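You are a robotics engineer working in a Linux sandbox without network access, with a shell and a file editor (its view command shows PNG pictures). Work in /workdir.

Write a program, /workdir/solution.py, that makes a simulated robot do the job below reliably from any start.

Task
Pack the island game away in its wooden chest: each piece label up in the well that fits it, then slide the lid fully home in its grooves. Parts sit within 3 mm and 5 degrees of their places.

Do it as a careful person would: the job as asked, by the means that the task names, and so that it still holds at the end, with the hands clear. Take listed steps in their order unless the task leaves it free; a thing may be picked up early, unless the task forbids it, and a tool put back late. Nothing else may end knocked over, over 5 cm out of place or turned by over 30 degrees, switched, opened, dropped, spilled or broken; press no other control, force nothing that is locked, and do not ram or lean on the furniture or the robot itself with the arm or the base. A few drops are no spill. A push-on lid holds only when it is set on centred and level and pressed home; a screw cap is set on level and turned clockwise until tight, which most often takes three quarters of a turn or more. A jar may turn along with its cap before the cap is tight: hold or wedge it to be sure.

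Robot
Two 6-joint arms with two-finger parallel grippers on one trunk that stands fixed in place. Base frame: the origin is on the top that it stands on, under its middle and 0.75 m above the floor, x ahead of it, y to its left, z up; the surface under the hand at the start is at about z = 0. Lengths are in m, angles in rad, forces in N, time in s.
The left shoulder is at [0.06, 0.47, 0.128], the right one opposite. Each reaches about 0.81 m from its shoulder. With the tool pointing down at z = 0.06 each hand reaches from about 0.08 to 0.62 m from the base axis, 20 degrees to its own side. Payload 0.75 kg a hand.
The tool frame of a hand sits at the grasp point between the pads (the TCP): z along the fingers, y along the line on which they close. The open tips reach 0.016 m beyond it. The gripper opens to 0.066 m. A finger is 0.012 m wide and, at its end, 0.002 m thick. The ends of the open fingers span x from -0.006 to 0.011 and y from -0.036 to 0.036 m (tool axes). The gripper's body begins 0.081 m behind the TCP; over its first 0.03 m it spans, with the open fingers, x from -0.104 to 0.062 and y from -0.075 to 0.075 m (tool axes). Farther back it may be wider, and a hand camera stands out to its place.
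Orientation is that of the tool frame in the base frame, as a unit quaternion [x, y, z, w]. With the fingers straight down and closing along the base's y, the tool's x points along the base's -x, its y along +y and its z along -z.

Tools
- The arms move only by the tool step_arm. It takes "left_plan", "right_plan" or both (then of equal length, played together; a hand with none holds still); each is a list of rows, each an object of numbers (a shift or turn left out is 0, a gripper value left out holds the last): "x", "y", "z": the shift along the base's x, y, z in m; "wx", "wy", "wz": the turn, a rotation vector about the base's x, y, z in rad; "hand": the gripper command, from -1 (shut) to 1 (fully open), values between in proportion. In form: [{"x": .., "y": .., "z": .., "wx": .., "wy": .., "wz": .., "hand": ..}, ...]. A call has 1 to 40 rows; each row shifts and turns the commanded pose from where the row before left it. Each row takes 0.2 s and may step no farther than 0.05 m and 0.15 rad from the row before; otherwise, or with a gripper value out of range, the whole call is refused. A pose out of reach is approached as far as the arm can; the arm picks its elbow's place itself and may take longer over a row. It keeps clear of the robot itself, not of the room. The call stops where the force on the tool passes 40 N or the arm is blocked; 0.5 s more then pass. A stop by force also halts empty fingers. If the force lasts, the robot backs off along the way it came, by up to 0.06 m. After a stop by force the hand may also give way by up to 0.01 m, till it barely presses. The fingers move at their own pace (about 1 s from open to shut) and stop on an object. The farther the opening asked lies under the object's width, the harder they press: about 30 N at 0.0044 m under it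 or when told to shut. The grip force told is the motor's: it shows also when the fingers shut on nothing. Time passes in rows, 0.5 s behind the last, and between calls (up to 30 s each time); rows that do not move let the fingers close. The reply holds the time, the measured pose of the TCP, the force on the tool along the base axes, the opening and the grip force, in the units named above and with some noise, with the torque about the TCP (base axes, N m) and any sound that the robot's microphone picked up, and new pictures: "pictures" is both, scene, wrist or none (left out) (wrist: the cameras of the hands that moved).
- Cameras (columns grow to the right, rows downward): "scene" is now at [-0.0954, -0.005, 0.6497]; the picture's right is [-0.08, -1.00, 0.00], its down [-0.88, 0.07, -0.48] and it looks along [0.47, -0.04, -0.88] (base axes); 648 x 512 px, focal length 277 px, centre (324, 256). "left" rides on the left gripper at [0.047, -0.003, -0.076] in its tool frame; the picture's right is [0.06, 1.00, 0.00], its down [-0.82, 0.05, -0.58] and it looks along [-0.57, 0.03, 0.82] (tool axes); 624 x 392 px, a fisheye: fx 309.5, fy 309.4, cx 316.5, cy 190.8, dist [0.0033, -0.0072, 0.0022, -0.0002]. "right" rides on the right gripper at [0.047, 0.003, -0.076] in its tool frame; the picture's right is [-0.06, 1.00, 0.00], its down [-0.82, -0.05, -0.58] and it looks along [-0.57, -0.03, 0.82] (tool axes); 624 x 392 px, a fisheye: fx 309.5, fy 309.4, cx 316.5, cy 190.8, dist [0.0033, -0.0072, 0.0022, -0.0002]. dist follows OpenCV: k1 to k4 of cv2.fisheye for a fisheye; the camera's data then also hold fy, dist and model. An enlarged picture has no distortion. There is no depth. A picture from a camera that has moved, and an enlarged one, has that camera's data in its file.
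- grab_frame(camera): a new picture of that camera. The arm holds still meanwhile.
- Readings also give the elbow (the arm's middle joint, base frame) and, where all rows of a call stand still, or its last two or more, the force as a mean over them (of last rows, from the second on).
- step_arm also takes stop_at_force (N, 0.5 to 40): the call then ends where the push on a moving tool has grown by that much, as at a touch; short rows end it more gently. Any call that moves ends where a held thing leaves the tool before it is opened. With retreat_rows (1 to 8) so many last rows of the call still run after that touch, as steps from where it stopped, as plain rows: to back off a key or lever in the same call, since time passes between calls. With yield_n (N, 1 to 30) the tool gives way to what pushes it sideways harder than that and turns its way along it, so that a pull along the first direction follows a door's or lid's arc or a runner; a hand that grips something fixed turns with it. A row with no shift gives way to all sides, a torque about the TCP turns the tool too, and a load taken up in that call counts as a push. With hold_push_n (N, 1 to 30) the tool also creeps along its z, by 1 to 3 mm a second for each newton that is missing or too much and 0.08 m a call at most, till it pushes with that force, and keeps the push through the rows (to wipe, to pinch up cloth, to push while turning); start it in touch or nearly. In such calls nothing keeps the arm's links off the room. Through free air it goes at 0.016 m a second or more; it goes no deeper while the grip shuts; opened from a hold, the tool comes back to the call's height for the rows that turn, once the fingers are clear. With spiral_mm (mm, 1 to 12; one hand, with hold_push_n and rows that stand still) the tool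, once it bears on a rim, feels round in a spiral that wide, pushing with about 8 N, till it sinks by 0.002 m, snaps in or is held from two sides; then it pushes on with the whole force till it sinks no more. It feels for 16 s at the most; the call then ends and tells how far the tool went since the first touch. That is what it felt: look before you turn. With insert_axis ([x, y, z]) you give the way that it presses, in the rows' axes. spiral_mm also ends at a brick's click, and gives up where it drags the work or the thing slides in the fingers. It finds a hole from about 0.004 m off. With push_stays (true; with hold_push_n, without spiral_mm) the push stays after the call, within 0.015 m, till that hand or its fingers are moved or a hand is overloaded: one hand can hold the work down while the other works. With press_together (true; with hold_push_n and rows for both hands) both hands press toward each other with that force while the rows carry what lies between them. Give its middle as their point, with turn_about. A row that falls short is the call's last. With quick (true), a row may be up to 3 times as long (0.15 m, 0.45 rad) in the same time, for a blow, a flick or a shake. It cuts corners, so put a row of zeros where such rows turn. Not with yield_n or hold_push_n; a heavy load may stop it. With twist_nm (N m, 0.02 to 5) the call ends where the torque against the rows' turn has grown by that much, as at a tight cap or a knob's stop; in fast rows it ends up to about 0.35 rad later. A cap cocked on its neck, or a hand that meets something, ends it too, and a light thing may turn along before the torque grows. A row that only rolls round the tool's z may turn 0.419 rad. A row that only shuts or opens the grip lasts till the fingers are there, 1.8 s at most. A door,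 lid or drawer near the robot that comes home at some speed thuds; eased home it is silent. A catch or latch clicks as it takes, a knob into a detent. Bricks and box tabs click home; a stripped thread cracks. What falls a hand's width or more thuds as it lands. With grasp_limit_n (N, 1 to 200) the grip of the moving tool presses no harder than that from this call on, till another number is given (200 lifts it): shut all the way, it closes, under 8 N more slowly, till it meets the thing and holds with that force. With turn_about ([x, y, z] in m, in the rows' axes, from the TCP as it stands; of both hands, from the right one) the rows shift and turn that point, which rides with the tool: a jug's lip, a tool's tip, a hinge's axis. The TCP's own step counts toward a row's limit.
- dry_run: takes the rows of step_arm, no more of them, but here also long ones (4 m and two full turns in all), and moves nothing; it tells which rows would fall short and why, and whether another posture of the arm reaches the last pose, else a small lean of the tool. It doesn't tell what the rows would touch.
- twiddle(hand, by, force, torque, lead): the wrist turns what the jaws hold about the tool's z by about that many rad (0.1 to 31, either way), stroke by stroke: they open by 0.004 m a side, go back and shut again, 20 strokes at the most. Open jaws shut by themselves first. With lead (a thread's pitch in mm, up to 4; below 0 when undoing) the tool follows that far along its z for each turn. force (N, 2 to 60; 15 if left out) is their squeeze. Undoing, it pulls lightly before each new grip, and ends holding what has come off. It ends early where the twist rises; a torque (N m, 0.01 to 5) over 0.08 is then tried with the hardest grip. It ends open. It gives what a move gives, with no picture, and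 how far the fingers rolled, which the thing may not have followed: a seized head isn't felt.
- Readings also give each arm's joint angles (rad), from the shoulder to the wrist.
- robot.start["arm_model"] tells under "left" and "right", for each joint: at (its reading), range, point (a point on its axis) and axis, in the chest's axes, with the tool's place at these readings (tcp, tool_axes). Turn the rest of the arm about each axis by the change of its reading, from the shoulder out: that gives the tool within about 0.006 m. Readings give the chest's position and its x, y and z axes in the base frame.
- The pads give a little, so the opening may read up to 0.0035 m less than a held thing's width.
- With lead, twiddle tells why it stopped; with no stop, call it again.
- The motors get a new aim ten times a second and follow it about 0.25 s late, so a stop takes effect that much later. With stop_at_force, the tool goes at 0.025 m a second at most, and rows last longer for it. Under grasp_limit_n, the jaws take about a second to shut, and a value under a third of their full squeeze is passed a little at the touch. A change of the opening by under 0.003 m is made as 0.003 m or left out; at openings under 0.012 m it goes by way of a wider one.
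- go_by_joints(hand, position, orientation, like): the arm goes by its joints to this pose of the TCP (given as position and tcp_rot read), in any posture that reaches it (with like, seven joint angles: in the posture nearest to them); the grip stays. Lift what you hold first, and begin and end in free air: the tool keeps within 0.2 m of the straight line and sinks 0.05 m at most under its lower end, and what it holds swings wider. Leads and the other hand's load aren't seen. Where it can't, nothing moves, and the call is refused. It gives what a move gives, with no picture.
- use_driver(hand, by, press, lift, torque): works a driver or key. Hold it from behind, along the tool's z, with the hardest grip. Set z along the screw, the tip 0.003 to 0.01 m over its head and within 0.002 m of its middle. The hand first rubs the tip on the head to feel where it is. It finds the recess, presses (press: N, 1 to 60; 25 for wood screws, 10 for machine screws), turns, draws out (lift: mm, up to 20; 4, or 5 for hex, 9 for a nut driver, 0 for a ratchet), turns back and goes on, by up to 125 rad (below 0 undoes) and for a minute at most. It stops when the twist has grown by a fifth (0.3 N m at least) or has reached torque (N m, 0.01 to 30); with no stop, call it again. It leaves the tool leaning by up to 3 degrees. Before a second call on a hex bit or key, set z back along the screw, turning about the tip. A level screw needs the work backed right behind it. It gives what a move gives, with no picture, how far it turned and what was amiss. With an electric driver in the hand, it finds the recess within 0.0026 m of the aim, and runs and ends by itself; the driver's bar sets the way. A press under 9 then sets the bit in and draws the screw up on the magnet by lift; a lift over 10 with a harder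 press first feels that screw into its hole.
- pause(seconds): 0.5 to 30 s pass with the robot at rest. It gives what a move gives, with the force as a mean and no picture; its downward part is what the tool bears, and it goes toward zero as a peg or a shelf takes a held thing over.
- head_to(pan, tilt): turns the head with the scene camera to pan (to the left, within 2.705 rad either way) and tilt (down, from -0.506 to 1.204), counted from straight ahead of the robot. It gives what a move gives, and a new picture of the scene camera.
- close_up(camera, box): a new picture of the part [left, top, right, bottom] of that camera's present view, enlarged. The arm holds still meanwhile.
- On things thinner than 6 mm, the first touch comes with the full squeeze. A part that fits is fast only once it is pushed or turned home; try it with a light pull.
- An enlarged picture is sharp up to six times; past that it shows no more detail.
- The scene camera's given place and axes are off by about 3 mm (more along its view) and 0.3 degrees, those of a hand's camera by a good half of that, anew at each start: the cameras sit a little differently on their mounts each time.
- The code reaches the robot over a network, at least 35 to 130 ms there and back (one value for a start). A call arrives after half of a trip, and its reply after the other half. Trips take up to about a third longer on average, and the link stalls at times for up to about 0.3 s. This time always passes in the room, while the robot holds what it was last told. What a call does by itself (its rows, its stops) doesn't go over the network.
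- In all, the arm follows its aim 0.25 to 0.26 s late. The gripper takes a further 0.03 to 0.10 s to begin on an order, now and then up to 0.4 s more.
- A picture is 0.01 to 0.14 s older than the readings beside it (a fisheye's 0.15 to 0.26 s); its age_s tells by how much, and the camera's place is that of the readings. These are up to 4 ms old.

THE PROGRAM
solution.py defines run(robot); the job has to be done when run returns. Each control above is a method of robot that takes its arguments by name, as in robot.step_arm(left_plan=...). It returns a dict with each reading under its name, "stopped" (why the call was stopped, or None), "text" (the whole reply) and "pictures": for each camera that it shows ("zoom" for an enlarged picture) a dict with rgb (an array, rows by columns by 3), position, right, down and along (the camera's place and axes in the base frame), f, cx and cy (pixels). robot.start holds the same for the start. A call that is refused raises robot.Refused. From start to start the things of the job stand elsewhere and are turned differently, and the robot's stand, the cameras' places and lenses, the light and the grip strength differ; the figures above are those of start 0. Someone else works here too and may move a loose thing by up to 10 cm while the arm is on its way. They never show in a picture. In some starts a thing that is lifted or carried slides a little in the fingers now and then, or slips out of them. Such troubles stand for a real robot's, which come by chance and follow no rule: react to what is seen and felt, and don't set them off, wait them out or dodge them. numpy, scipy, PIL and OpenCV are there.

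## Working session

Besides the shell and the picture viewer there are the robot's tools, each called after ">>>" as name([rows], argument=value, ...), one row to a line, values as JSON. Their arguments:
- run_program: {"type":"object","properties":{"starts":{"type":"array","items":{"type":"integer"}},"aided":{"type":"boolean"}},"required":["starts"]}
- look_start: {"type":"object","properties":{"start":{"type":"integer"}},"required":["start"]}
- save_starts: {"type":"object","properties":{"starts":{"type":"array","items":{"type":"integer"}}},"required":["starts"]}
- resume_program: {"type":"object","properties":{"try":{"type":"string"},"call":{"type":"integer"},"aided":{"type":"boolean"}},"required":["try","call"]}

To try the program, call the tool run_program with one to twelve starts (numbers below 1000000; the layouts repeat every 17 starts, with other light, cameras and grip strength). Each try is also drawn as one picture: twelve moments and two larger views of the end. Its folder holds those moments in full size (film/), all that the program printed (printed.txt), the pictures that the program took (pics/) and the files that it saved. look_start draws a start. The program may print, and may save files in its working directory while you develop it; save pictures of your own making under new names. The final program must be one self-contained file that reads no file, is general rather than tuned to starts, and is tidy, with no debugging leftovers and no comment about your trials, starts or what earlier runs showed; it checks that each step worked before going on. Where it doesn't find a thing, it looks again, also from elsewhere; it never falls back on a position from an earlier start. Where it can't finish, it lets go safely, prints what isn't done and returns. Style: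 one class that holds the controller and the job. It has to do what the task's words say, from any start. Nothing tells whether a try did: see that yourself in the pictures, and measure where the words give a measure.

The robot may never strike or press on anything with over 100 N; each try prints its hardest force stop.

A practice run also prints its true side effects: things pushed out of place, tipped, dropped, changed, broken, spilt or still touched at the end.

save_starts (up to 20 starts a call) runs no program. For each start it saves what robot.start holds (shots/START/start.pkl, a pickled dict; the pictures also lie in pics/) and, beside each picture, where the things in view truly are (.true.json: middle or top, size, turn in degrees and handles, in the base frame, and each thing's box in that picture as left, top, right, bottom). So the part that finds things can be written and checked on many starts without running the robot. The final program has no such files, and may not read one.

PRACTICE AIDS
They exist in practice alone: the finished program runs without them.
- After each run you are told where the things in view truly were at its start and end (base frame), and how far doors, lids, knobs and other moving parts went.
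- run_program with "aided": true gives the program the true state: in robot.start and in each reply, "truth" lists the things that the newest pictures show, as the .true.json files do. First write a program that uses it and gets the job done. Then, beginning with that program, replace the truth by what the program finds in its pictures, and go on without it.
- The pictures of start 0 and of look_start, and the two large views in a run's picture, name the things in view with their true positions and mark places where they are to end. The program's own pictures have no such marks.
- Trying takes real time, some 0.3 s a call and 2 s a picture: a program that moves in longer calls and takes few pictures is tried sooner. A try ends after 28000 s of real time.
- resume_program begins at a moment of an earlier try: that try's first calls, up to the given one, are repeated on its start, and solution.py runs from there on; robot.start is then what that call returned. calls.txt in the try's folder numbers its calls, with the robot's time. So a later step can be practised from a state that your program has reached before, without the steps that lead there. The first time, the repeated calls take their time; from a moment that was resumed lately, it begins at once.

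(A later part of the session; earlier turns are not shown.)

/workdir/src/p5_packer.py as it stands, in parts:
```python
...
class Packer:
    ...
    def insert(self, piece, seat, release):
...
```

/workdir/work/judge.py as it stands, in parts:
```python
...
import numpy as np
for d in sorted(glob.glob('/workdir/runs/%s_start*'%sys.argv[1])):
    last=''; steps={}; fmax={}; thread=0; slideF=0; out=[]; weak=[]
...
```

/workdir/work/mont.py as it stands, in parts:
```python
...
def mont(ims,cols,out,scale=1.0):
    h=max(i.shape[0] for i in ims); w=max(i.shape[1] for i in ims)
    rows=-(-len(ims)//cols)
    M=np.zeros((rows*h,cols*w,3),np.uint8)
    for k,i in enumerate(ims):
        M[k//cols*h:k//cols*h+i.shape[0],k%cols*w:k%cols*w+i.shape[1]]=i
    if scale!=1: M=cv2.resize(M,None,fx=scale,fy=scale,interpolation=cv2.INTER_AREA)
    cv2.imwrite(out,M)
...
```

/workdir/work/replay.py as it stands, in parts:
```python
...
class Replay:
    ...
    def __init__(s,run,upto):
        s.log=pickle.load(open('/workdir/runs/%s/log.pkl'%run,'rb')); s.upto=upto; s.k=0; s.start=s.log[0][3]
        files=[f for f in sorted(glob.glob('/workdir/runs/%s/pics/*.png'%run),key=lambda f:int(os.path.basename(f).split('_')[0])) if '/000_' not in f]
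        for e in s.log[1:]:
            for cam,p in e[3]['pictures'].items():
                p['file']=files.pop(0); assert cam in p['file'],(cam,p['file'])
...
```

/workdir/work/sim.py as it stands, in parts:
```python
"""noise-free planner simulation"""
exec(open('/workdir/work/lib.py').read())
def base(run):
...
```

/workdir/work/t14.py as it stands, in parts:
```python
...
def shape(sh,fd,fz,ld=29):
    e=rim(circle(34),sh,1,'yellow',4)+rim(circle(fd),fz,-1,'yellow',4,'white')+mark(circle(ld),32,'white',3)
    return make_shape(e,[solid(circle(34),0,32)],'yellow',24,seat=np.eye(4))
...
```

>>> run_program(starts=[200,201,202,203,204,205,206,207,208,209,210,211], aided=false)

```text
start 200: the program ran to its end; ended at 625 s after 246 calls; force stops 0; side effects: none; picture: runs/025_start200/film.png
truly, at the start (base frame, m): wooden game chest middle [0.314, -0.029, 0.032], turned -93.0 degrees; map tile box middle [0.471, 0.323, 0.025], turned -92.0 degrees; dice cup middle [0.569, 0.064, 0.022], turned 45.0 degrees; sand timer middle [0.248, -0.393, 0.027], turned 25.0 degrees; ship box middle [0.395, 0.188, 0.023], turned -155.0 degrees; tide card box middle [0.553, 0.203, 0.022], turned -57.0 degrees; pawn box middle [0.403, 0.312, 0.022], turned 55.0 degrees; coin tin middle [0.152, -0.101, 0.016], turned -119.0 degrees; sliding lid middle [0.416, -0.332, 0.017], turned -98.0 degrees; parts tray middle [0.379, 0.271, 0.006], turned -92.0 degrees; parts tray middle [0.368, -0.325, 0.006], turned -98.0 degrees
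truly, at the end (base frame, m): wooden game chest middle [0.317, -0.026, 0.032], turned -94.0 degrees; map tile box middle [0.357, 0.021, 0.026], turned -94.0 degrees; dice cup middle [0.348, -0.098, 0.028], turned -57.0 degrees; sand timer middle [0.354, -0.048, 0.028], turned 68.0 degrees; ship box middle [0.288, 0.048, 0.024], turned -94.0 degrees; tide card box middle [0.287, 0.003, 0.028], turned -94.0 degrees; pawn box middle [0.281, -0.044, 0.023], turned 86.0 degrees; coin tin middle [0.278, -0.097, 0.022], turned -69.0 degrees; sliding lid middle [0.317, -0.027, 0.065], turned -94.0 degrees; orange walking shorts middle [0.397, -0.712, 0.028], its own corners (two of the hem, then the upper outer ends) [[0.434, -0.735, 0.001], [0.426, -0.641, 0.001], [0.44, -0.628, 0.044], [0.463, -0.754, 0.011]], the middle of its top edge [0.406, -0.629, 0.051], 22% lying open; folded shorts middle [0.122, -0.751, 0.024], turned -89.0 degrees; folded shorts middle [0.104, -0.765, 0.008], turned -91.0 degrees; parts tray middle [0.368, -0.325, 0.006], turned -98.0 degrees; parts tray middle [0.379, 0.271, 0.006], turned -92.0 degrees
stopped in row 6 (right hand): the held thing left the tool; the commanded pose is now the measured one
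the dice cup is not where it was
The game is packed and the lid is home.

start 201: the program ran to its end; ended at 664 s after 262 calls; force stops 0; side effects: none; picture: runs/025_start201/film.png
truly, at the start (base frame, m): wooden game chest middle [0.281, -0.033, 0.032], turned -85.0 degrees; map tile box middle [0.402, 0.341, 0.025], turned -141.0 degrees; dice cup middle [0.458, 0.161, 0.027], turned 12.0 degrees; sand timer middle [0.066, -0.112, 0.022], turned 84.0 degrees; ship box middle [0.552, 0.095, 0.018], turned 151.0 degrees; tide card box middle [0.547, 0.287, 0.022], turned 177.0 degrees; pawn box middle [0.311, 0.309, 0.022], turned 65.0 degrees; coin tin middle [0.253, -0.276, 0.021], turned -101.0 degrees; sliding lid middle [0.41, -0.357, 0.017], turned -104.0 degrees; parts tray middle [0.333, 0.257, 0.006], turned -86.0 degrees; parts tray middle [0.363, -0.345, 0.006], turned -104.0 degrees
truly, at the end (base frame, m): wooden game chest middle [0.281, -0.032, 0.032], turned -85.0 degrees; map tile box middle [0.313, 0.021, 0.026], turned 95.0 degrees; dice cup middle [0.322, -0.099, 0.028], turned -50.0 degrees; sand timer middle [0.322, -0.048, 0.028], turned 58.0 degrees; ship box middle [0.242, 0.038, 0.024], turned -85.0 degrees; tide card box middle [0.248, -0.008, 0.028], turned -85.0 degrees; pawn box middle [0.249, -0.056, 0.023], turned 95.0 degrees; coin tin middle [0.253, -0.108, 0.022], turned -82.0 degrees; sliding lid middle [0.281, -0.033, 0.065], turned -85.0 degrees; orange walking shorts middle [0.397, -0.712, 0.028], its own corners (two of the hem, then the upper outer ends) [[0.434, -0.735, 0.001], [0.426, -0.641, 0.001], [0.44, -0.628, 0.044], [0.463, -0.754, 0.011]], the middle of its top edge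 [0.406, -0.629, 0.051], 22% lying open; folded shorts middle [0.122, -0.751, 0.024], turned -89.0 degrees; folded shorts middle [0.104, -0.766, 0.008], turned -91.0 degrees; parts tray middle [0.363, -0.345, 0.006], turned -104.0 degrees; parts tray middle [0.333, 0.257, 0.006], turned -86.0 degrees
stopped in row 8 (left hand): the held thing left the tool; the commanded pose is now the measured one
the map tile box is not where it was
The game is packed and the lid is home.

start 202: the program ran to its end; ended at 472 s after 228 calls; force stops 0; side effects: none; picture: runs/025_start202/film.png
truly, at the start (base frame, m): wooden game chest middle [0.315, -0.026, 0.032], turned -88.0 degrees; map tile box middle [0.439, 0.277, 0.025], turned 80.0 degrees; dice cup middle [0.595, 0.054, 0.022], turned -43.0 degrees; sand timer middle [0.188, -0.101, 0.022], turned 63.0 degrees; ship box middle [0.125, 0.204, 0.018], turned -39.0 degrees; tide card box middle [0.256, 0.225, 0.027], turned -53.0 degrees; pawn box middle [0.362, 0.163, 0.022], turned 3.0 degrees; coin tin middle [0.259, -0.331, 0.021], turned -77.0 degrees; sliding lid middle [0.42, -0.35, 0.017], turned -78.0 degrees; parts tray middle [0.373, 0.269, 0.006], turned -102.0 degrees; parts tray middle [0.373, -0.36, 0.006], turned -78.0 degrees
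truly, at the end (base frame, m): wooden game chest middle [0.319, -0.025, 0.032], turned -89.0 degrees; map tile box middle [0.354, 0.025, 0.026], turned 91.0 degrees; dice cup middle [0.358, -0.094, 0.028], turned -145.0 degrees; sand timer middle [0.358, -0.044, 0.028], turned 64.0 degrees; ship box middle [0.284, 0.045, 0.024], turned 92.0 degrees; tide card box middle [0.286, 0.001, 0.028], turned -89.0 degrees; pawn box middle [0.286, -0.048, 0.023], turned 91.0 degrees; coin tin middle [0.286, -0.1, 0.022], turned -33.0 degrees; sliding lid middle [0.32, -0.027, 0.065], turned -89.0 degrees; orange walking shorts middle [0.397, -0.712, 0.028], its own corners (two of the hem, then the upper outer ends) [[0.434, -0.735, 0.001], [0.426, -0.641, 0.001], [0.44, -0.628, 0.044], [0.463, -0.754, 0.011]], the middle of its top edge [0.406, -0.629, 0.051], 22% lying open; folded shorts middle [0.122, -0.751, 0.024], turned -89.0 degrees; folded shorts middle [0.104, -0.766, 0.008], turned -91.0 degrees; parts tray middle [0.373, -0.36, 0.006], turned -78.0 degrees; parts tray middle [0.373, 0.269, 0.006], turned -102.0 degrees
The game is packed and the lid is home.

start 203: the program ran to its end; ended at 554 s after 238 calls; force stops 0; side effects: none; picture: runs/025_start203/film.png
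truly, at the start (base frame, m): wooden game chest middle [0.267, -0.04, 0.032], turned -81.0 degrees; map tile box middle [0.421, 0.322, 0.025], turned -95.0 degrees; dice cup middle [0.532, 0.306, 0.022], turned 156.0 degrees; sand timer middle [0.305, -0.23, 0.027], turned 180.0 degrees; ship box middle [0.257, 0.191, 0.023], turned 130.0 degrees; tide card box middle [0.339, 0.326, 0.027], turned -157.0 degrees; pawn box middle [0.328, 0.197, 0.022], turned -172.0 degrees; coin tin middle [0.254, -0.417, 0.021], turned 138.0 degrees; sliding lid middle [0.426, -0.352, 0.017], turned -99.0 degrees; parts tray middle [0.326, 0.274, 0.006], turned -95.0 degrees; parts tray middle [0.378, -0.345, 0.006], turned -99.0 degrees
truly, at the end (base frame, m): wooden game chest middle [0.27, -0.039, 0.032], turned -80.0 degrees; map tile box middle [0.297, 0.017, 0.026], turned -81.0 degrees; dice cup middle [0.316, -0.103, 0.028], turned 118.0 degrees; sand timer middle [0.31, -0.052, 0.028], turned -170.0 degrees; ship box middle [0.225, 0.026, 0.024], turned 100.0 degrees; tide card box middle [0.234, -0.019, 0.028], turned -81.0 degrees; pawn box middle [0.24, -0.066, 0.023], turned -81.0 degrees; coin tin middle [0.248, -0.118, 0.022], turned 120.0 degrees; sliding lid middle [0.271, -0.041, 0.065], turned -80.0 degrees; orange walking shorts middle [0.397, -0.712, 0.028], its own corners (two of the hem, then the upper outer ends) [[0.434, -0.735, 0.001], [0.426, -0.641, 0.001], [0.44, -0.628, 0.044], [0.463, -0.754, 0.011]], the middle of its top edge [0.406, -0.629, 0.051], 22% lying open; folded shorts middle [0.122, -0.751, 0.024], turned -89.0 degrees; folded shorts middle [0.104, -0.765, 0.008], turned -91.0 degrees; parts tray middle [0.378, -0.345, 0.006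], turned -99.0 degrees; parts tray middle [0.326, 0.274, 0.006], turned -95.0 degrees
stopped in row 7 (left hand): the held thing left the tool; the commanded pose is now the measured one
stopped in row 5 (right hand): the held thing left the tool; the commanded pose is now the measured one
The game is packed and the lid is home.

start 204: the program ran to its end; ended at 529 s after 225 calls; force stops 0; side effects: none; picture: runs/025_start204/film.png
truly, at the start (base frame, m): wooden game chest middle [0.325, -0.044, 0.032], turned -91.0 degrees; map tile box middle [0.572, 0.059, 0.02], turned -177.0 degrees; dice cup middle [0.159, 0.189, 0.022], turned 34.0 degrees; sand timer middle [0.007, -0.151, 0.022], turned -1.0 degrees; ship box middle [0.343, 0.315, 0.023], turned 171.0 degrees; tide card box middle [0.552, 0.335, 0.022], turned -167.0 degrees; pawn box middle [0.254, 0.191, 0.022], turned -111.0 degrees; coin tin middle [0.252, -0.354, 0.021], turned 16.0 degrees; sliding lid middle [0.413, -0.347, 0.017], turned -70.0 degrees; parts tray middle [0.34, 0.245, 0.006], turned -90.0 degrees; parts tray middle [0.368, -0.363, 0.006], turned -70.0 degrees
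truly, at the end (base frame, m): wooden game chest middle [0.325, -0.039, 0.032], turned -91.0 degrees; map tile box middle [0.362, 0.01, 0.026], turned 89.0 degrees; dice cup middle [0.36, -0.109, 0.028], turned 26.0 degrees; sand timer middle [0.362, -0.059, 0.028], turned -101.0 degrees; ship box middle [0.292, 0.032, 0.024], turned -91.0 degrees; tide card box middle [0.294, -0.013, 0.028], turned -91.0 degrees; pawn box middle [0.29, -0.059, 0.023], turned 179.0 degrees; coin tin middle [0.289, -0.113, 0.022], turned 74.0 degrees; sliding lid middle [0.324, -0.041, 0.065], turned -91.0 degrees; orange walking shorts middle [0.397, -0.712, 0.028], its own corners (two of the hem, then the upper outer ends) [[0.434, -0.735, 0.001], [0.426, -0.641, 0.001], [0.44, -0.628, 0.044], [0.463, -0.754, 0.011]], the middle of its top edge [0.406, -0.629, 0.051], 22% lying open; folded shorts middle [0.122, -0.751, 0.024], turned -89.0 degrees; folded shorts middle [0.104, -0.766, 0.008], turned -91.0 degrees; parts tray middle [0.368, -0.363, 0.006], turned -70.0 degrees; parts tray middle [0.34, 0.245, 0.006], turned -90.0 degrees
The game is packed and the lid is home.

start 205: the program ran to its end; ended at 498 s after 230 calls; force stops 0; side effects: none; picture: runs/025_start205/film.png
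truly, at the start (base frame, m): wooden game chest middle [0.305, -0.04, 0.032], turned -90.0 degrees; map tile box middle [0.329, 0.165, 0.025], turned 137.0 degrees; dice cup middle [0.12, 0.215, 0.022], turned 171.0 degrees; sand timer middle [0.296, -0.279, 0.027], turned 3.0 degrees; ship box middle [0.574, 0.335, 0.018], turned 139.0 degrees; tide card box middle [0.415, 0.206, 0.027], turned 144.0 degrees; pawn box middle [0.529, 0.101, 0.017], turned 22.0 degrees; coin tin middle [0.18, -0.106, 0.016], turned 76.0 degrees; sliding lid middle [0.422, -0.307, 0.017], turned -91.0 degrees; parts tray middle [0.34, 0.245, 0.006], turned -90.0 degrees; parts tray middle [0.374, -0.306, 0.006], turned -91.0 degrees
truly, at the end (base frame, m): wooden game chest middle [0.309, -0.037, 0.032], turned -91.0 degrees; map tile box middle [0.345, 0.012, 0.026], turned 90.0 degrees; dice cup middle [0.344, -0.107, 0.028], turned -133.0 degrees; sand timer middle [0.347, -0.058, 0.028], turned 19.0 degrees; ship box middle [0.277, 0.034, 0.024], turned -91.0 degrees; tide card box middle [0.277, -0.011, 0.028], turned 88.0 degrees; pawn box middle [0.274, -0.058, 0.023], turned 89.0 degrees; coin tin middle [0.274, -0.111, 0.022], turned 121.0 degrees; sliding lid middle [0.309, -0.039, 0.065], turned -91.0 degrees; orange walking shorts middle [0.397, -0.712, 0.028], its own corners (two of the hem, then the upper outer ends) [[0.434, -0.735, 0.001], [0.426, -0.641, 0.001], [0.44, -0.628, 0.044], [0.463, -0.754, 0.011]], the middle of its top edge [0.406, -0.629, 0.051], 22% lying open; folded shorts middle [0.122, -0.751, 0.024], turned -89.0 degrees; folded shorts middle [0.104, -0.766, 0.008], turned -91.0 degrees; parts tray middle [0.374, -0.306, 0.006], turned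 -91.0 degrees; parts tray middle [0.34, 0.245, 0.006], turned -90.0 degrees
The game is packed and the lid is home.

start 206: the program ran to its end; ended at 657 s after 269 calls; force stops 0; side effects: none; picture: runs/025_start206/film.png
truly, at the start (base frame, m): wooden game chest middle [0.323, -0.03, 0.032], turned -93.0 degrees; map tile box middle [0.313, 0.325, 0.025], turned 38.0 degrees; dice cup middle [0.559, 0.29, 0.022], turned -162.0 degrees; sand timer middle [0.258, -0.439, 0.027], turned 84.0 degrees; ship box middle [0.577, 0.027, 0.018], turned -19.0 degrees; tide card box middle [0.238, 0.436, 0.022], turned 122.0 degrees; pawn box middle [0.128, 0.32, 0.017], turned -87.0 degrees; coin tin middle [0.283, -0.241, 0.021], turned -41.0 degrees; sliding lid middle [0.404, -0.344, 0.017], turned -87.0 degrees; parts tray middle [0.34, 0.245, 0.006], turned -90.0 degrees; parts tray middle [0.356, -0.347, 0.006], turned -87.0 degrees
truly, at the end (base frame, m): wooden game chest middle [0.325, -0.029, 0.032], turned -93.0 degrees; map tile box middle [0.364, 0.018, 0.026], turned -93.0 degrees; dice cup middle [0.358, -0.101, 0.028], turned 161.0 degrees; sand timer middle [0.362, -0.052, 0.028], turned 140.0 degrees; ship box middle [0.297, 0.043, 0.024], turned 87.0 degrees; tide card box middle [0.295, -0.002, 0.028], turned 87.0 degrees; pawn box middle [0.29, -0.049, 0.023], turned 87.0 degrees; coin tin middle [0.286, -0.101, 0.022], turned 0.0 degrees; sliding lid middle [0.325, -0.031, 0.065], turned -93.0 degrees; orange walking shorts middle [0.397, -0.712, 0.028], its own corners (two of the hem, then the upper outer ends) [[0.434, -0.735, 0.001], [0.426, -0.641, 0.001], [0.44, -0.628, 0.044], [0.463, -0.754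, 0.011]], the middle of its top edge [0.406, -0.629, 0.051], 22% lying open; folded shorts middle [0.122, -0.751, 0.024], turned -89.0 degrees; folded shorts middle [0.104, -0.766, 0.008], turned -91.0 degrees; parts tray middle [0.356, -0.347, 0.006], turned -87.0 degrees; parts tray middle [0.34, 0.245, 0.006], turned -90.0 degrees
stopped in row 7 (left hand): the held thing left the tool; the commanded pose is now the measured one
stopped in row 24 (left hand): the held thing left the tool; the commanded pose is now the measured one
The game is packed and the lid is home.

start 207: the program ran to its end; ended at 463 s after 218 calls; force stops 0; side effects: none; picture: runs/025_start207/film.png
truly, at the start (base frame, m): wooden game chest middle [0.301, -0.041, 0.032], turned -89.0 degrees; map tile box middle [0.443, 0.353, 0.025], turned -93.0 degrees; dice cup middle [0.33, 0.363, 0.027], turned -128.0 degrees; sand timer middle [0.087, -0.304, 0.022], turned -31.0 degrees; ship box middle [0.271, 0.185, 0.023], turned -135.0 degrees; tide card box middle [0.233, 0.358, 0.027], turned -161.0 degrees; pawn box middle [0.181, 0.28, 0.017], turned 170.0 degrees; coin tin middle [0.277, -0.427, 0.021], turned -43.0 degrees; sliding lid middle [0.409, -0.34, 0.017], turned -86.0 degrees; parts tray middle [0.35, 0.264, 0.006], turned -89.0 degrees; parts tray middle [0.361, -0.343, 0.006], turned -86.0 degrees
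truly, at the end (base frame, m): wooden game chest middle [0.305, -0.039, 0.032], turned -89.0 degrees; map tile box middle [0.341, 0.011, 0.026], turned -89.0 degrees; dice cup middle [0.341, -0.107, 0.028], turned 143.0 degrees; sand timer middle [0.344, -0.058, 0.028], turned -74.0 degrees; ship box middle [0.27, 0.033, 0.024], turned -89.0 degrees; tide card box middle [0.272, -0.013, 0.028], turned -89.0 degrees; pawn box middle [0.27, -0.06, 0.023], turned -89.0 degrees; coin tin middle [0.272, -0.113, 0.022], turned 34.0 degrees; sliding lid middle [0.305, -0.04, 0.065], turned -89.0 degrees; orange walking shorts middle [0.397, -0.712, 0.028], its own corners (two of the hem, then the upper outer ends) [[0.434, -0.735, 0.001], [0.426, -0.641, 0.001], [0.44, -0.628, 0.044], [0.463, -0.754, 0.011]], the middle of its top edge [0.406, -0.629, 0.051], 22% lying open; folded shorts middle [0.122, -0.751, 0.024], turned -89.0 degrees; folded shorts middle [0.104, -0.766, 0.008], turned -91.0 degrees; parts tray middle [0.361, -0.343, 0.006], turned -86.0 degrees; parts tray middle [0.35, 0.264, 0.006], turned -89.0 degrees
The game is packed and the lid is home.

start 208: the program ran to its end; ended at 576 s after 233 calls; force stops 0; side effects: none; picture: runs/025_start208/film.png
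truly, at the start (base frame, m): wooden game chest middle [0.309, -0.036, 0.032], turned -94.0 degrees; map tile box middle [0.465, 0.014, 0.02], turned 107.0 degrees; dice cup middle [0.534, 0.331, 0.022], turned 2.0 degrees; sand timer middle [0.228, -0.317, 0.027], turned 91.0 degrees; ship box middle [0.354, 0.175, 0.023], turned -30.0 degrees; tide card box middle [0.224, 0.414, 0.022], turned -103.0 degrees; pawn box middle [0.42, 0.285, 0.022], turned -123.0 degrees; coin tin middle [0.266, -0.432, 0.021], turned 49.0 degrees; sliding lid middle [0.392, -0.347, 0.017], turned -92.0 degrees; parts tray middle [0.34, 0.245, 0.006], turned -90.0 degrees; parts tray middle [0.344, -0.345, 0.006], turned -92.0 degrees
truly, at the end (base frame, m): wooden game chest middle [0.312, -0.033, 0.032], turned -94.0 degrees; map tile box middle [0.352, 0.014, 0.026], turned 86.0 degrees; dice cup middle [0.344, -0.106, 0.028], turned -88.0 degrees; sand timer middle [0.349, -0.056, 0.028], turned 110.0 degrees; ship box middle [0.285, 0.04, 0.024], turned 86.0 degrees; tide card box middle [0.283, -0.005, 0.028], turned -94.0 degrees; pawn box middle [0.276, -0.052, 0.023], turned -94.0 degrees; coin tin middle [0.273, -0.105, 0.022], turned 134.0 degrees; sliding lid middle [0.312, -0.035, 0.065], turned -94.0 degrees; orange walking shorts middle [0.397, -0.712, 0.028], its own corners (two of the hem, then the upper outer ends) [[0.434, -0.735, 0.001], [0.426, -0.641, 0.001], [0.44, -0.628, 0.044], [0.463, -0.754, 0.011]], the middle of its top edge [0.406, -0.629, 0.051], 22% lying open; folded shorts middle [0.122, -0.751, 0.024], turned -89.0 degrees; folded shorts middle [0.104, -0.766, 0.008], turned -91.0 degrees; parts tray middle [0.344, -0.345, 0.006], turned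 -92.0 degrees; parts tray middle [0.34, 0.245, 0.006], turned -90.0 degrees
the dice cup is not where it was
The game is packed and the lid is home.

start 209: the program ran to its end; ended at 457 s after 228 calls; force stops 0; side effects: none; picture: runs/025_start209/film.png
truly, at the start (base frame, m): wooden game chest middle [0.285, -0.025, 0.032], turned -88.0 degrees; map tile box middle [0.434, 0.255, 0.025], turned -9.0 degrees; dice cup middle [0.541, -0.017, 0.022], turned -127.0 degrees; sand timer middle [0.044, -0.123, 0.022], turned -82.0 degrees; ship box middle [0.2, 0.285, 0.018], turned -23.0 degrees; tide card box middle [0.384, 0.201, 0.027], turned 110.0 degrees; pawn box middle [0.369, 0.342, 0.022], turned 9.0 degrees; coin tin middle [0.297, -0.417, 0.021], turned -23.0 degrees; sliding lid middle [0.418, -0.348, 0.017], turned -83.0 degrees; parts tray middle [0.372, 0.281, 0.006], turned -104.0 degrees; parts tray middle [0.37, -0.354, 0.006], turned -83.0 degrees
truly, at the end (base frame, m): wooden game chest middle [0.286, -0.023, 0.032], turned -88.0 degrees; map tile box middle [0.321, 0.029, 0.026], turned -88.0 degrees; dice cup middle [0.324, -0.091, 0.028], turned -25.0 degrees; sand timer middle [0.324, -0.042, 0.028], turned -95.0 degrees; ship box middle [0.251, 0.048, 0.024], turned 92.0 degrees; tide card box middle [0.253, 0.002, 0.028], turned 92.0 degrees; pawn box middle [0.252, -0.045, 0.023], turned 2.0 degrees; coin tin middle [0.254, -0.097, 0.022], turned 54.0 degrees; sliding lid middle [0.286, -0.025, 0.065], turned -88.0 degrees; orange walking shorts middle [0.397, -0.712, 0.028], its own corners (two of the hem, then the upper outer ends) [[0.434, -0.735, 0.001], [0.426, -0.641, 0.001], [0.44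, -0.628, 0.044], [0.463, -0.754, 0.011]], the middle of its top edge [0.406, -0.629, 0.051], 22% lying open; folded shorts middle [0.122, -0.751, 0.024], turned -89.0 degrees; folded shorts middle [0.104, -0.766, 0.008], turned -91.0 degrees; parts tray middle [0.37, -0.354, 0.006], turned -83.0 degrees; parts tray middle [0.372, 0.281, 0.006], turned -104.0 degrees
The game is packed and the lid is home.

start 210: the program ran to its end; ended at 456 s after 220 calls; force stops 0; side effects: none; picture: runs/025_start210/film.png
truly, at the start (base frame, m): wooden game chest middle [0.269, -0.033, 0.032], turned -85.0 degrees; map tile box middle [0.521, 0.036, 0.02], turned -19.0 degrees; dice cup middle [0.164, 0.251, 0.022], turned -7.0 degrees; sand timer middle [0.143, -0.252, 0.022], turned 144.0 degrees; ship box middle [0.448, 0.314, 0.023], turned -127.0 degrees; tide card box middle [0.561, 0.341, 0.022], turned 14.0 degrees; pawn box middle [0.43, 0.205, 0.022], turned -131.0 degrees; coin tin middle [0.288, -0.226, 0.021], turned 59.0 degrees; sliding lid middle [0.425, -0.357, 0.017], turned -98.0 degrees; parts tray middle [0.34, 0.245, 0.006], turned -90.0 degrees; parts tray middle [0.377, -0.351, 0.006], turned -98.0 degrees
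truly, at the end (base frame, m): wooden game chest middle [0.273, -0.033, 0.032], turned -85.0 degrees; map tile box middle [0.305, 0.021, 0.026], turned -85.0 degrees; dice cup middle [0.314, -0.099, 0.028], turned -15.0 degrees; sand timer middle [0.313, -0.049, 0.028], turned 135.0 degrees; ship box middle [0.233, 0.035, 0.024], turned -85.0 degrees; tide card box middle [0.239, -0.009, 0.028], turned 95.0 degrees; pawn box middle [0.241, -0.057, 0.023], turned -85.0 degrees; coin tin middle [0.245, -0.109, 0.022], turned 108.0 degrees; sliding lid middle [0.274, -0.034, 0.065], turned -85.0 degrees; orange walking shorts middle [0.397, -0.712, 0.028], its own corners (two of the hem, then the upper outer ends) [[0.434, -0.735, 0.001], [0.426, -0.641, 0.001], [0.44, -0.628, 0.044], [0.463, -0.754, 0.011]], the middle of its top edge [0.406, -0.629, 0.051], 22% lying open; folded shorts middle [0.122, -0.751, 0.024], turned -89.0 degrees; folded shorts middle [0.104, -0.766, 0.008], turned -91.0 degrees; parts tray middle [0.377, -0.351, 0.006], turned -98.0 degrees; parts tray middle [0.34, 0.245, 0.006], turned -90.0 degrees
The game is packed and the lid is home.

start 211: the program ran to its end; ended at 582 s after 250 calls; force stops 0; side effects: none; picture: runs/025_start211/film.png
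truly, at the start (base frame, m): wooden game chest middle [0.304, -0.044, 0.032], turned -97.0 degrees; map tile box middle [0.382, 0.343, 0.025], turned -146.0 degrees; dice cup middle [0.305, 0.202, 0.027], turned 89.0 degrees; sand timer middle [0.276, -0.348, 0.027], turned 3.0 degrees; ship box middle [0.608, 0.201, 0.018], turned 50.0 degrees; tide card box middle [0.442, 0.042, 0.022], turned 168.0 degrees; pawn box middle [0.164, 0.278, 0.017], turned 88.0 degrees; coin tin middle [0.296, -0.463, 0.021], turned 98.0 degrees; sliding lid middle [0.393, -0.335, 0.017], turned -82.0 degrees; parts tray middle [0.376, 0.275, 0.006], turned -85.0 degrees; parts tray middle [0.345, -0.342, 0.006], turned -82.0 degrees
truly, at the end (base frame, m): wooden game chest middle [0.306, -0.044, 0.032], turned -97.0 degrees; map tile box middle [0.348, 0.002, 0.026], turned 83.0 degrees; dice cup middle [0.333, -0.118, 0.028], turned -21.0 degrees; sand timer middle [0.341, -0.068, 0.028], turned 24.0 degrees; ship box middle [0.281, 0.032, 0.024], turned 84.0 degrees; tide card box middle [0.279, -0.015, 0.028], turned -97.0 degrees; pawn box middle [0.269, -0.061, 0.023], turned 173.0 degrees; coin tin middle [0.263, -0.114, 0.022], turned -178.0 degrees; sliding lid middle [0.306, -0.045, 0.065], turned -97.0 degrees; orange walking shorts middle [0.397, -0.712, 0.028], its own corners (two of the hem, then the upper outer ends) [[0.434, -0.735, 0.001], [0.426, -0.641, 0.001], [0.44, -0.628, 0.044], [0.463, -0.754, 0.011]], the middle of its top edge [0.406, -0.629, 0.051], 22% lying open; folded shorts middle [0.122, -0.751, 0.024], turned -89.0 degrees; folded shorts middle [0.104, -0.766, 0.008], turned -91.0 degrees; parts tray middle [0.345, -0.344, 0.006], turned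 -82.0 degrees; parts tray middle [0.376, 0.275, 0.006], turned -85.0 degrees
the dice cup is not where it was
The game is packed and the lid is home.
```

```bash
cd /workdir && cp solution.py /tmp/solution_025.py && cp -r src /tmp/src_025 && ls runs/025_start200 runs/025_start200/film && ls runs/025_start200/pics | tail -8 && cat runs/025_start200/printed.txt
```

```text
runs/025_start200:
calls.txt
film
film.png
pics
printed.txt
solution.py

runs/025_start200/film:
00_0s.png
01_40s.png
02_69s.png
03_95s.png
04_127s.png
05_168s.png
06_202s.png
07_252s.png
08_321s.png
09_417s.png
10_526s.png
11_625s.png
277_zoom.json
277_zoom.png
279_zoom.json
279_zoom.png
282_right.json
282_right.png
287_zoom.json
287_zoom.png
stopped in row 6 (right hand): the held thing left the tool; the commanded pose is now the measured one
the dice cup is not where it was
The game is packed and the lid is home.
```

View /workdir/runs/025_start206/film.png

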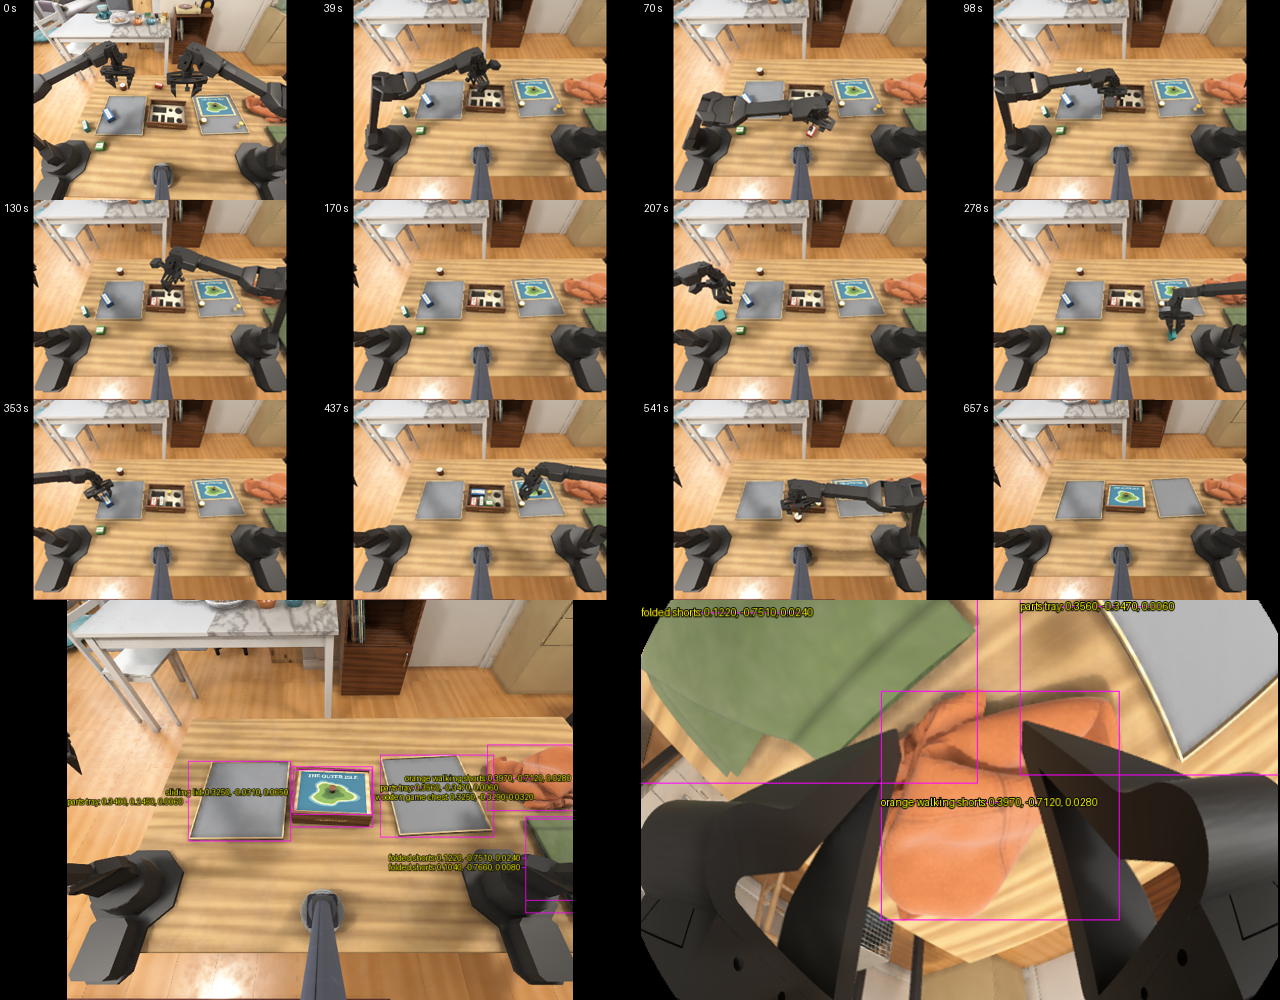

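```bash
cd /workdir && cat runs/025_start206/calls.txt | sed -n '195,240p' | cut -c1-110; cat work/mont.py
```

```text
195 517.9 s step_arm
196 526.5 s step_arm
197 526.5 s close_up
198 541.2 s step_arm
199 543.6 s step_arm
200 545.3 s step_arm
201 546.2 s step_arm
202 548.4 s step_arm
203 552.4 s step_arm
204 555.0 s step_arm
205 556.2 s step_arm
206 556.9 s step_arm
207 557.9 s step_arm
208 559.1 s step_arm
209 559.9 s step_arm
210 560.9 s step_arm
211 562.1 s step_arm
212 562.9 s step_arm
213 563.9 s step_arm
214 565.2 s step_arm
215 566.0 s step_arm
216 566.9 s step_arm
217 569.3 s step_arm
218 571.2 s step_arm
219 577.8 s step_arm
220 577.8 s close_up
221 584.2 s step_arm
222 587.4 s step_arm
223 589.4 s step_arm
224 590.6 s step_arm
225 594.0 s step_arm
226 600.9 s step_arm
227 603.6 s step_arm
228 603.6 s grab_frame
229 604.9 s step_arm
230 605.7 s step_arm
231 606.5 s step_arm
232 606.5 s grab_frame
233 607.8 s step_arm
234 608.6 s step_arm
235 609.4 s step_arm
236 609.4 s grab_frame
237 610.7 s step_arm
238 611.5 s step_arm
239 612.2 s step_arm
240 612.3 s grab_frame
import sys,cv2,numpy as np
def mont(ims,cols,out,scale=1.0):
    h=max(i.shape[0] for i in ims); w=max(i.shape[1] for i in ims)
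    rows=-(-len(ims)//cols)
    M=np.zeros((rows*h,cols*w,3),np.uint8)
    for k,i in enumerate(ims):
        M[k//cols*h:k//cols*h+i.shape[0],k%cols*w:k%cols*w+i.shape[1]]=i
    if scale!=1: M=cv2.resize(M,None,fx=scale,fy=scale,interpolation=cv2.INTER_AREA)
    cv2.imwrite(out,M)
if __name__=='__main__':
    mont([cv2.imread(f) for f in sys.argv[4:]],int(sys.argv[2]),sys.argv[1],float(sys.argv[3]))
```

```bash
cd /workdir && cat > work/review.py <<'E'
"""review.py RUN: the picture before the lid goes on, and the last one, of each try"""
import sys,glob,cv2,numpy as np
sys.path.insert(0,'/workdir/work'); from mont import mont
A=[];B=[]
for d in sorted(glob.glob('/workdir/runs/%s_start*'%sys.argv[1])):
    fs=sorted(glob.glob(d+'/pics/*.png'))
    calls=[l.split() for l in open(d+'/calls.txt') if l.split()[0].isdigit()]
    first=next((int(c[0]) for c in calls if c[3]=='grab_frame'),10**6)
    nz=sum(1 for c in calls if c[3]=='close_up' and int(c[0])<first)
    zs=[f for f in fs if 'zoom' in f]
    for L,f in ((A,zs[nz-1]),(B,zs[-1])):
        im=cv2.imread(f); im=cv2.resize(im,(480,int(480*im.shape[0]/im.shape[1])),interpolation=cv2.INTER_AREA)
        cv2.putText(im,d.split('start')[-1],(5,22),0,0.8,(0,255,255),2); L.append(im[:400])
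mont(A,4,'/workdir/work/rev_open.png'); mont(B,4,'/workdir/work/rev_shut.png')
E
python3 work/review.py 025
```

```text
(no output)
```

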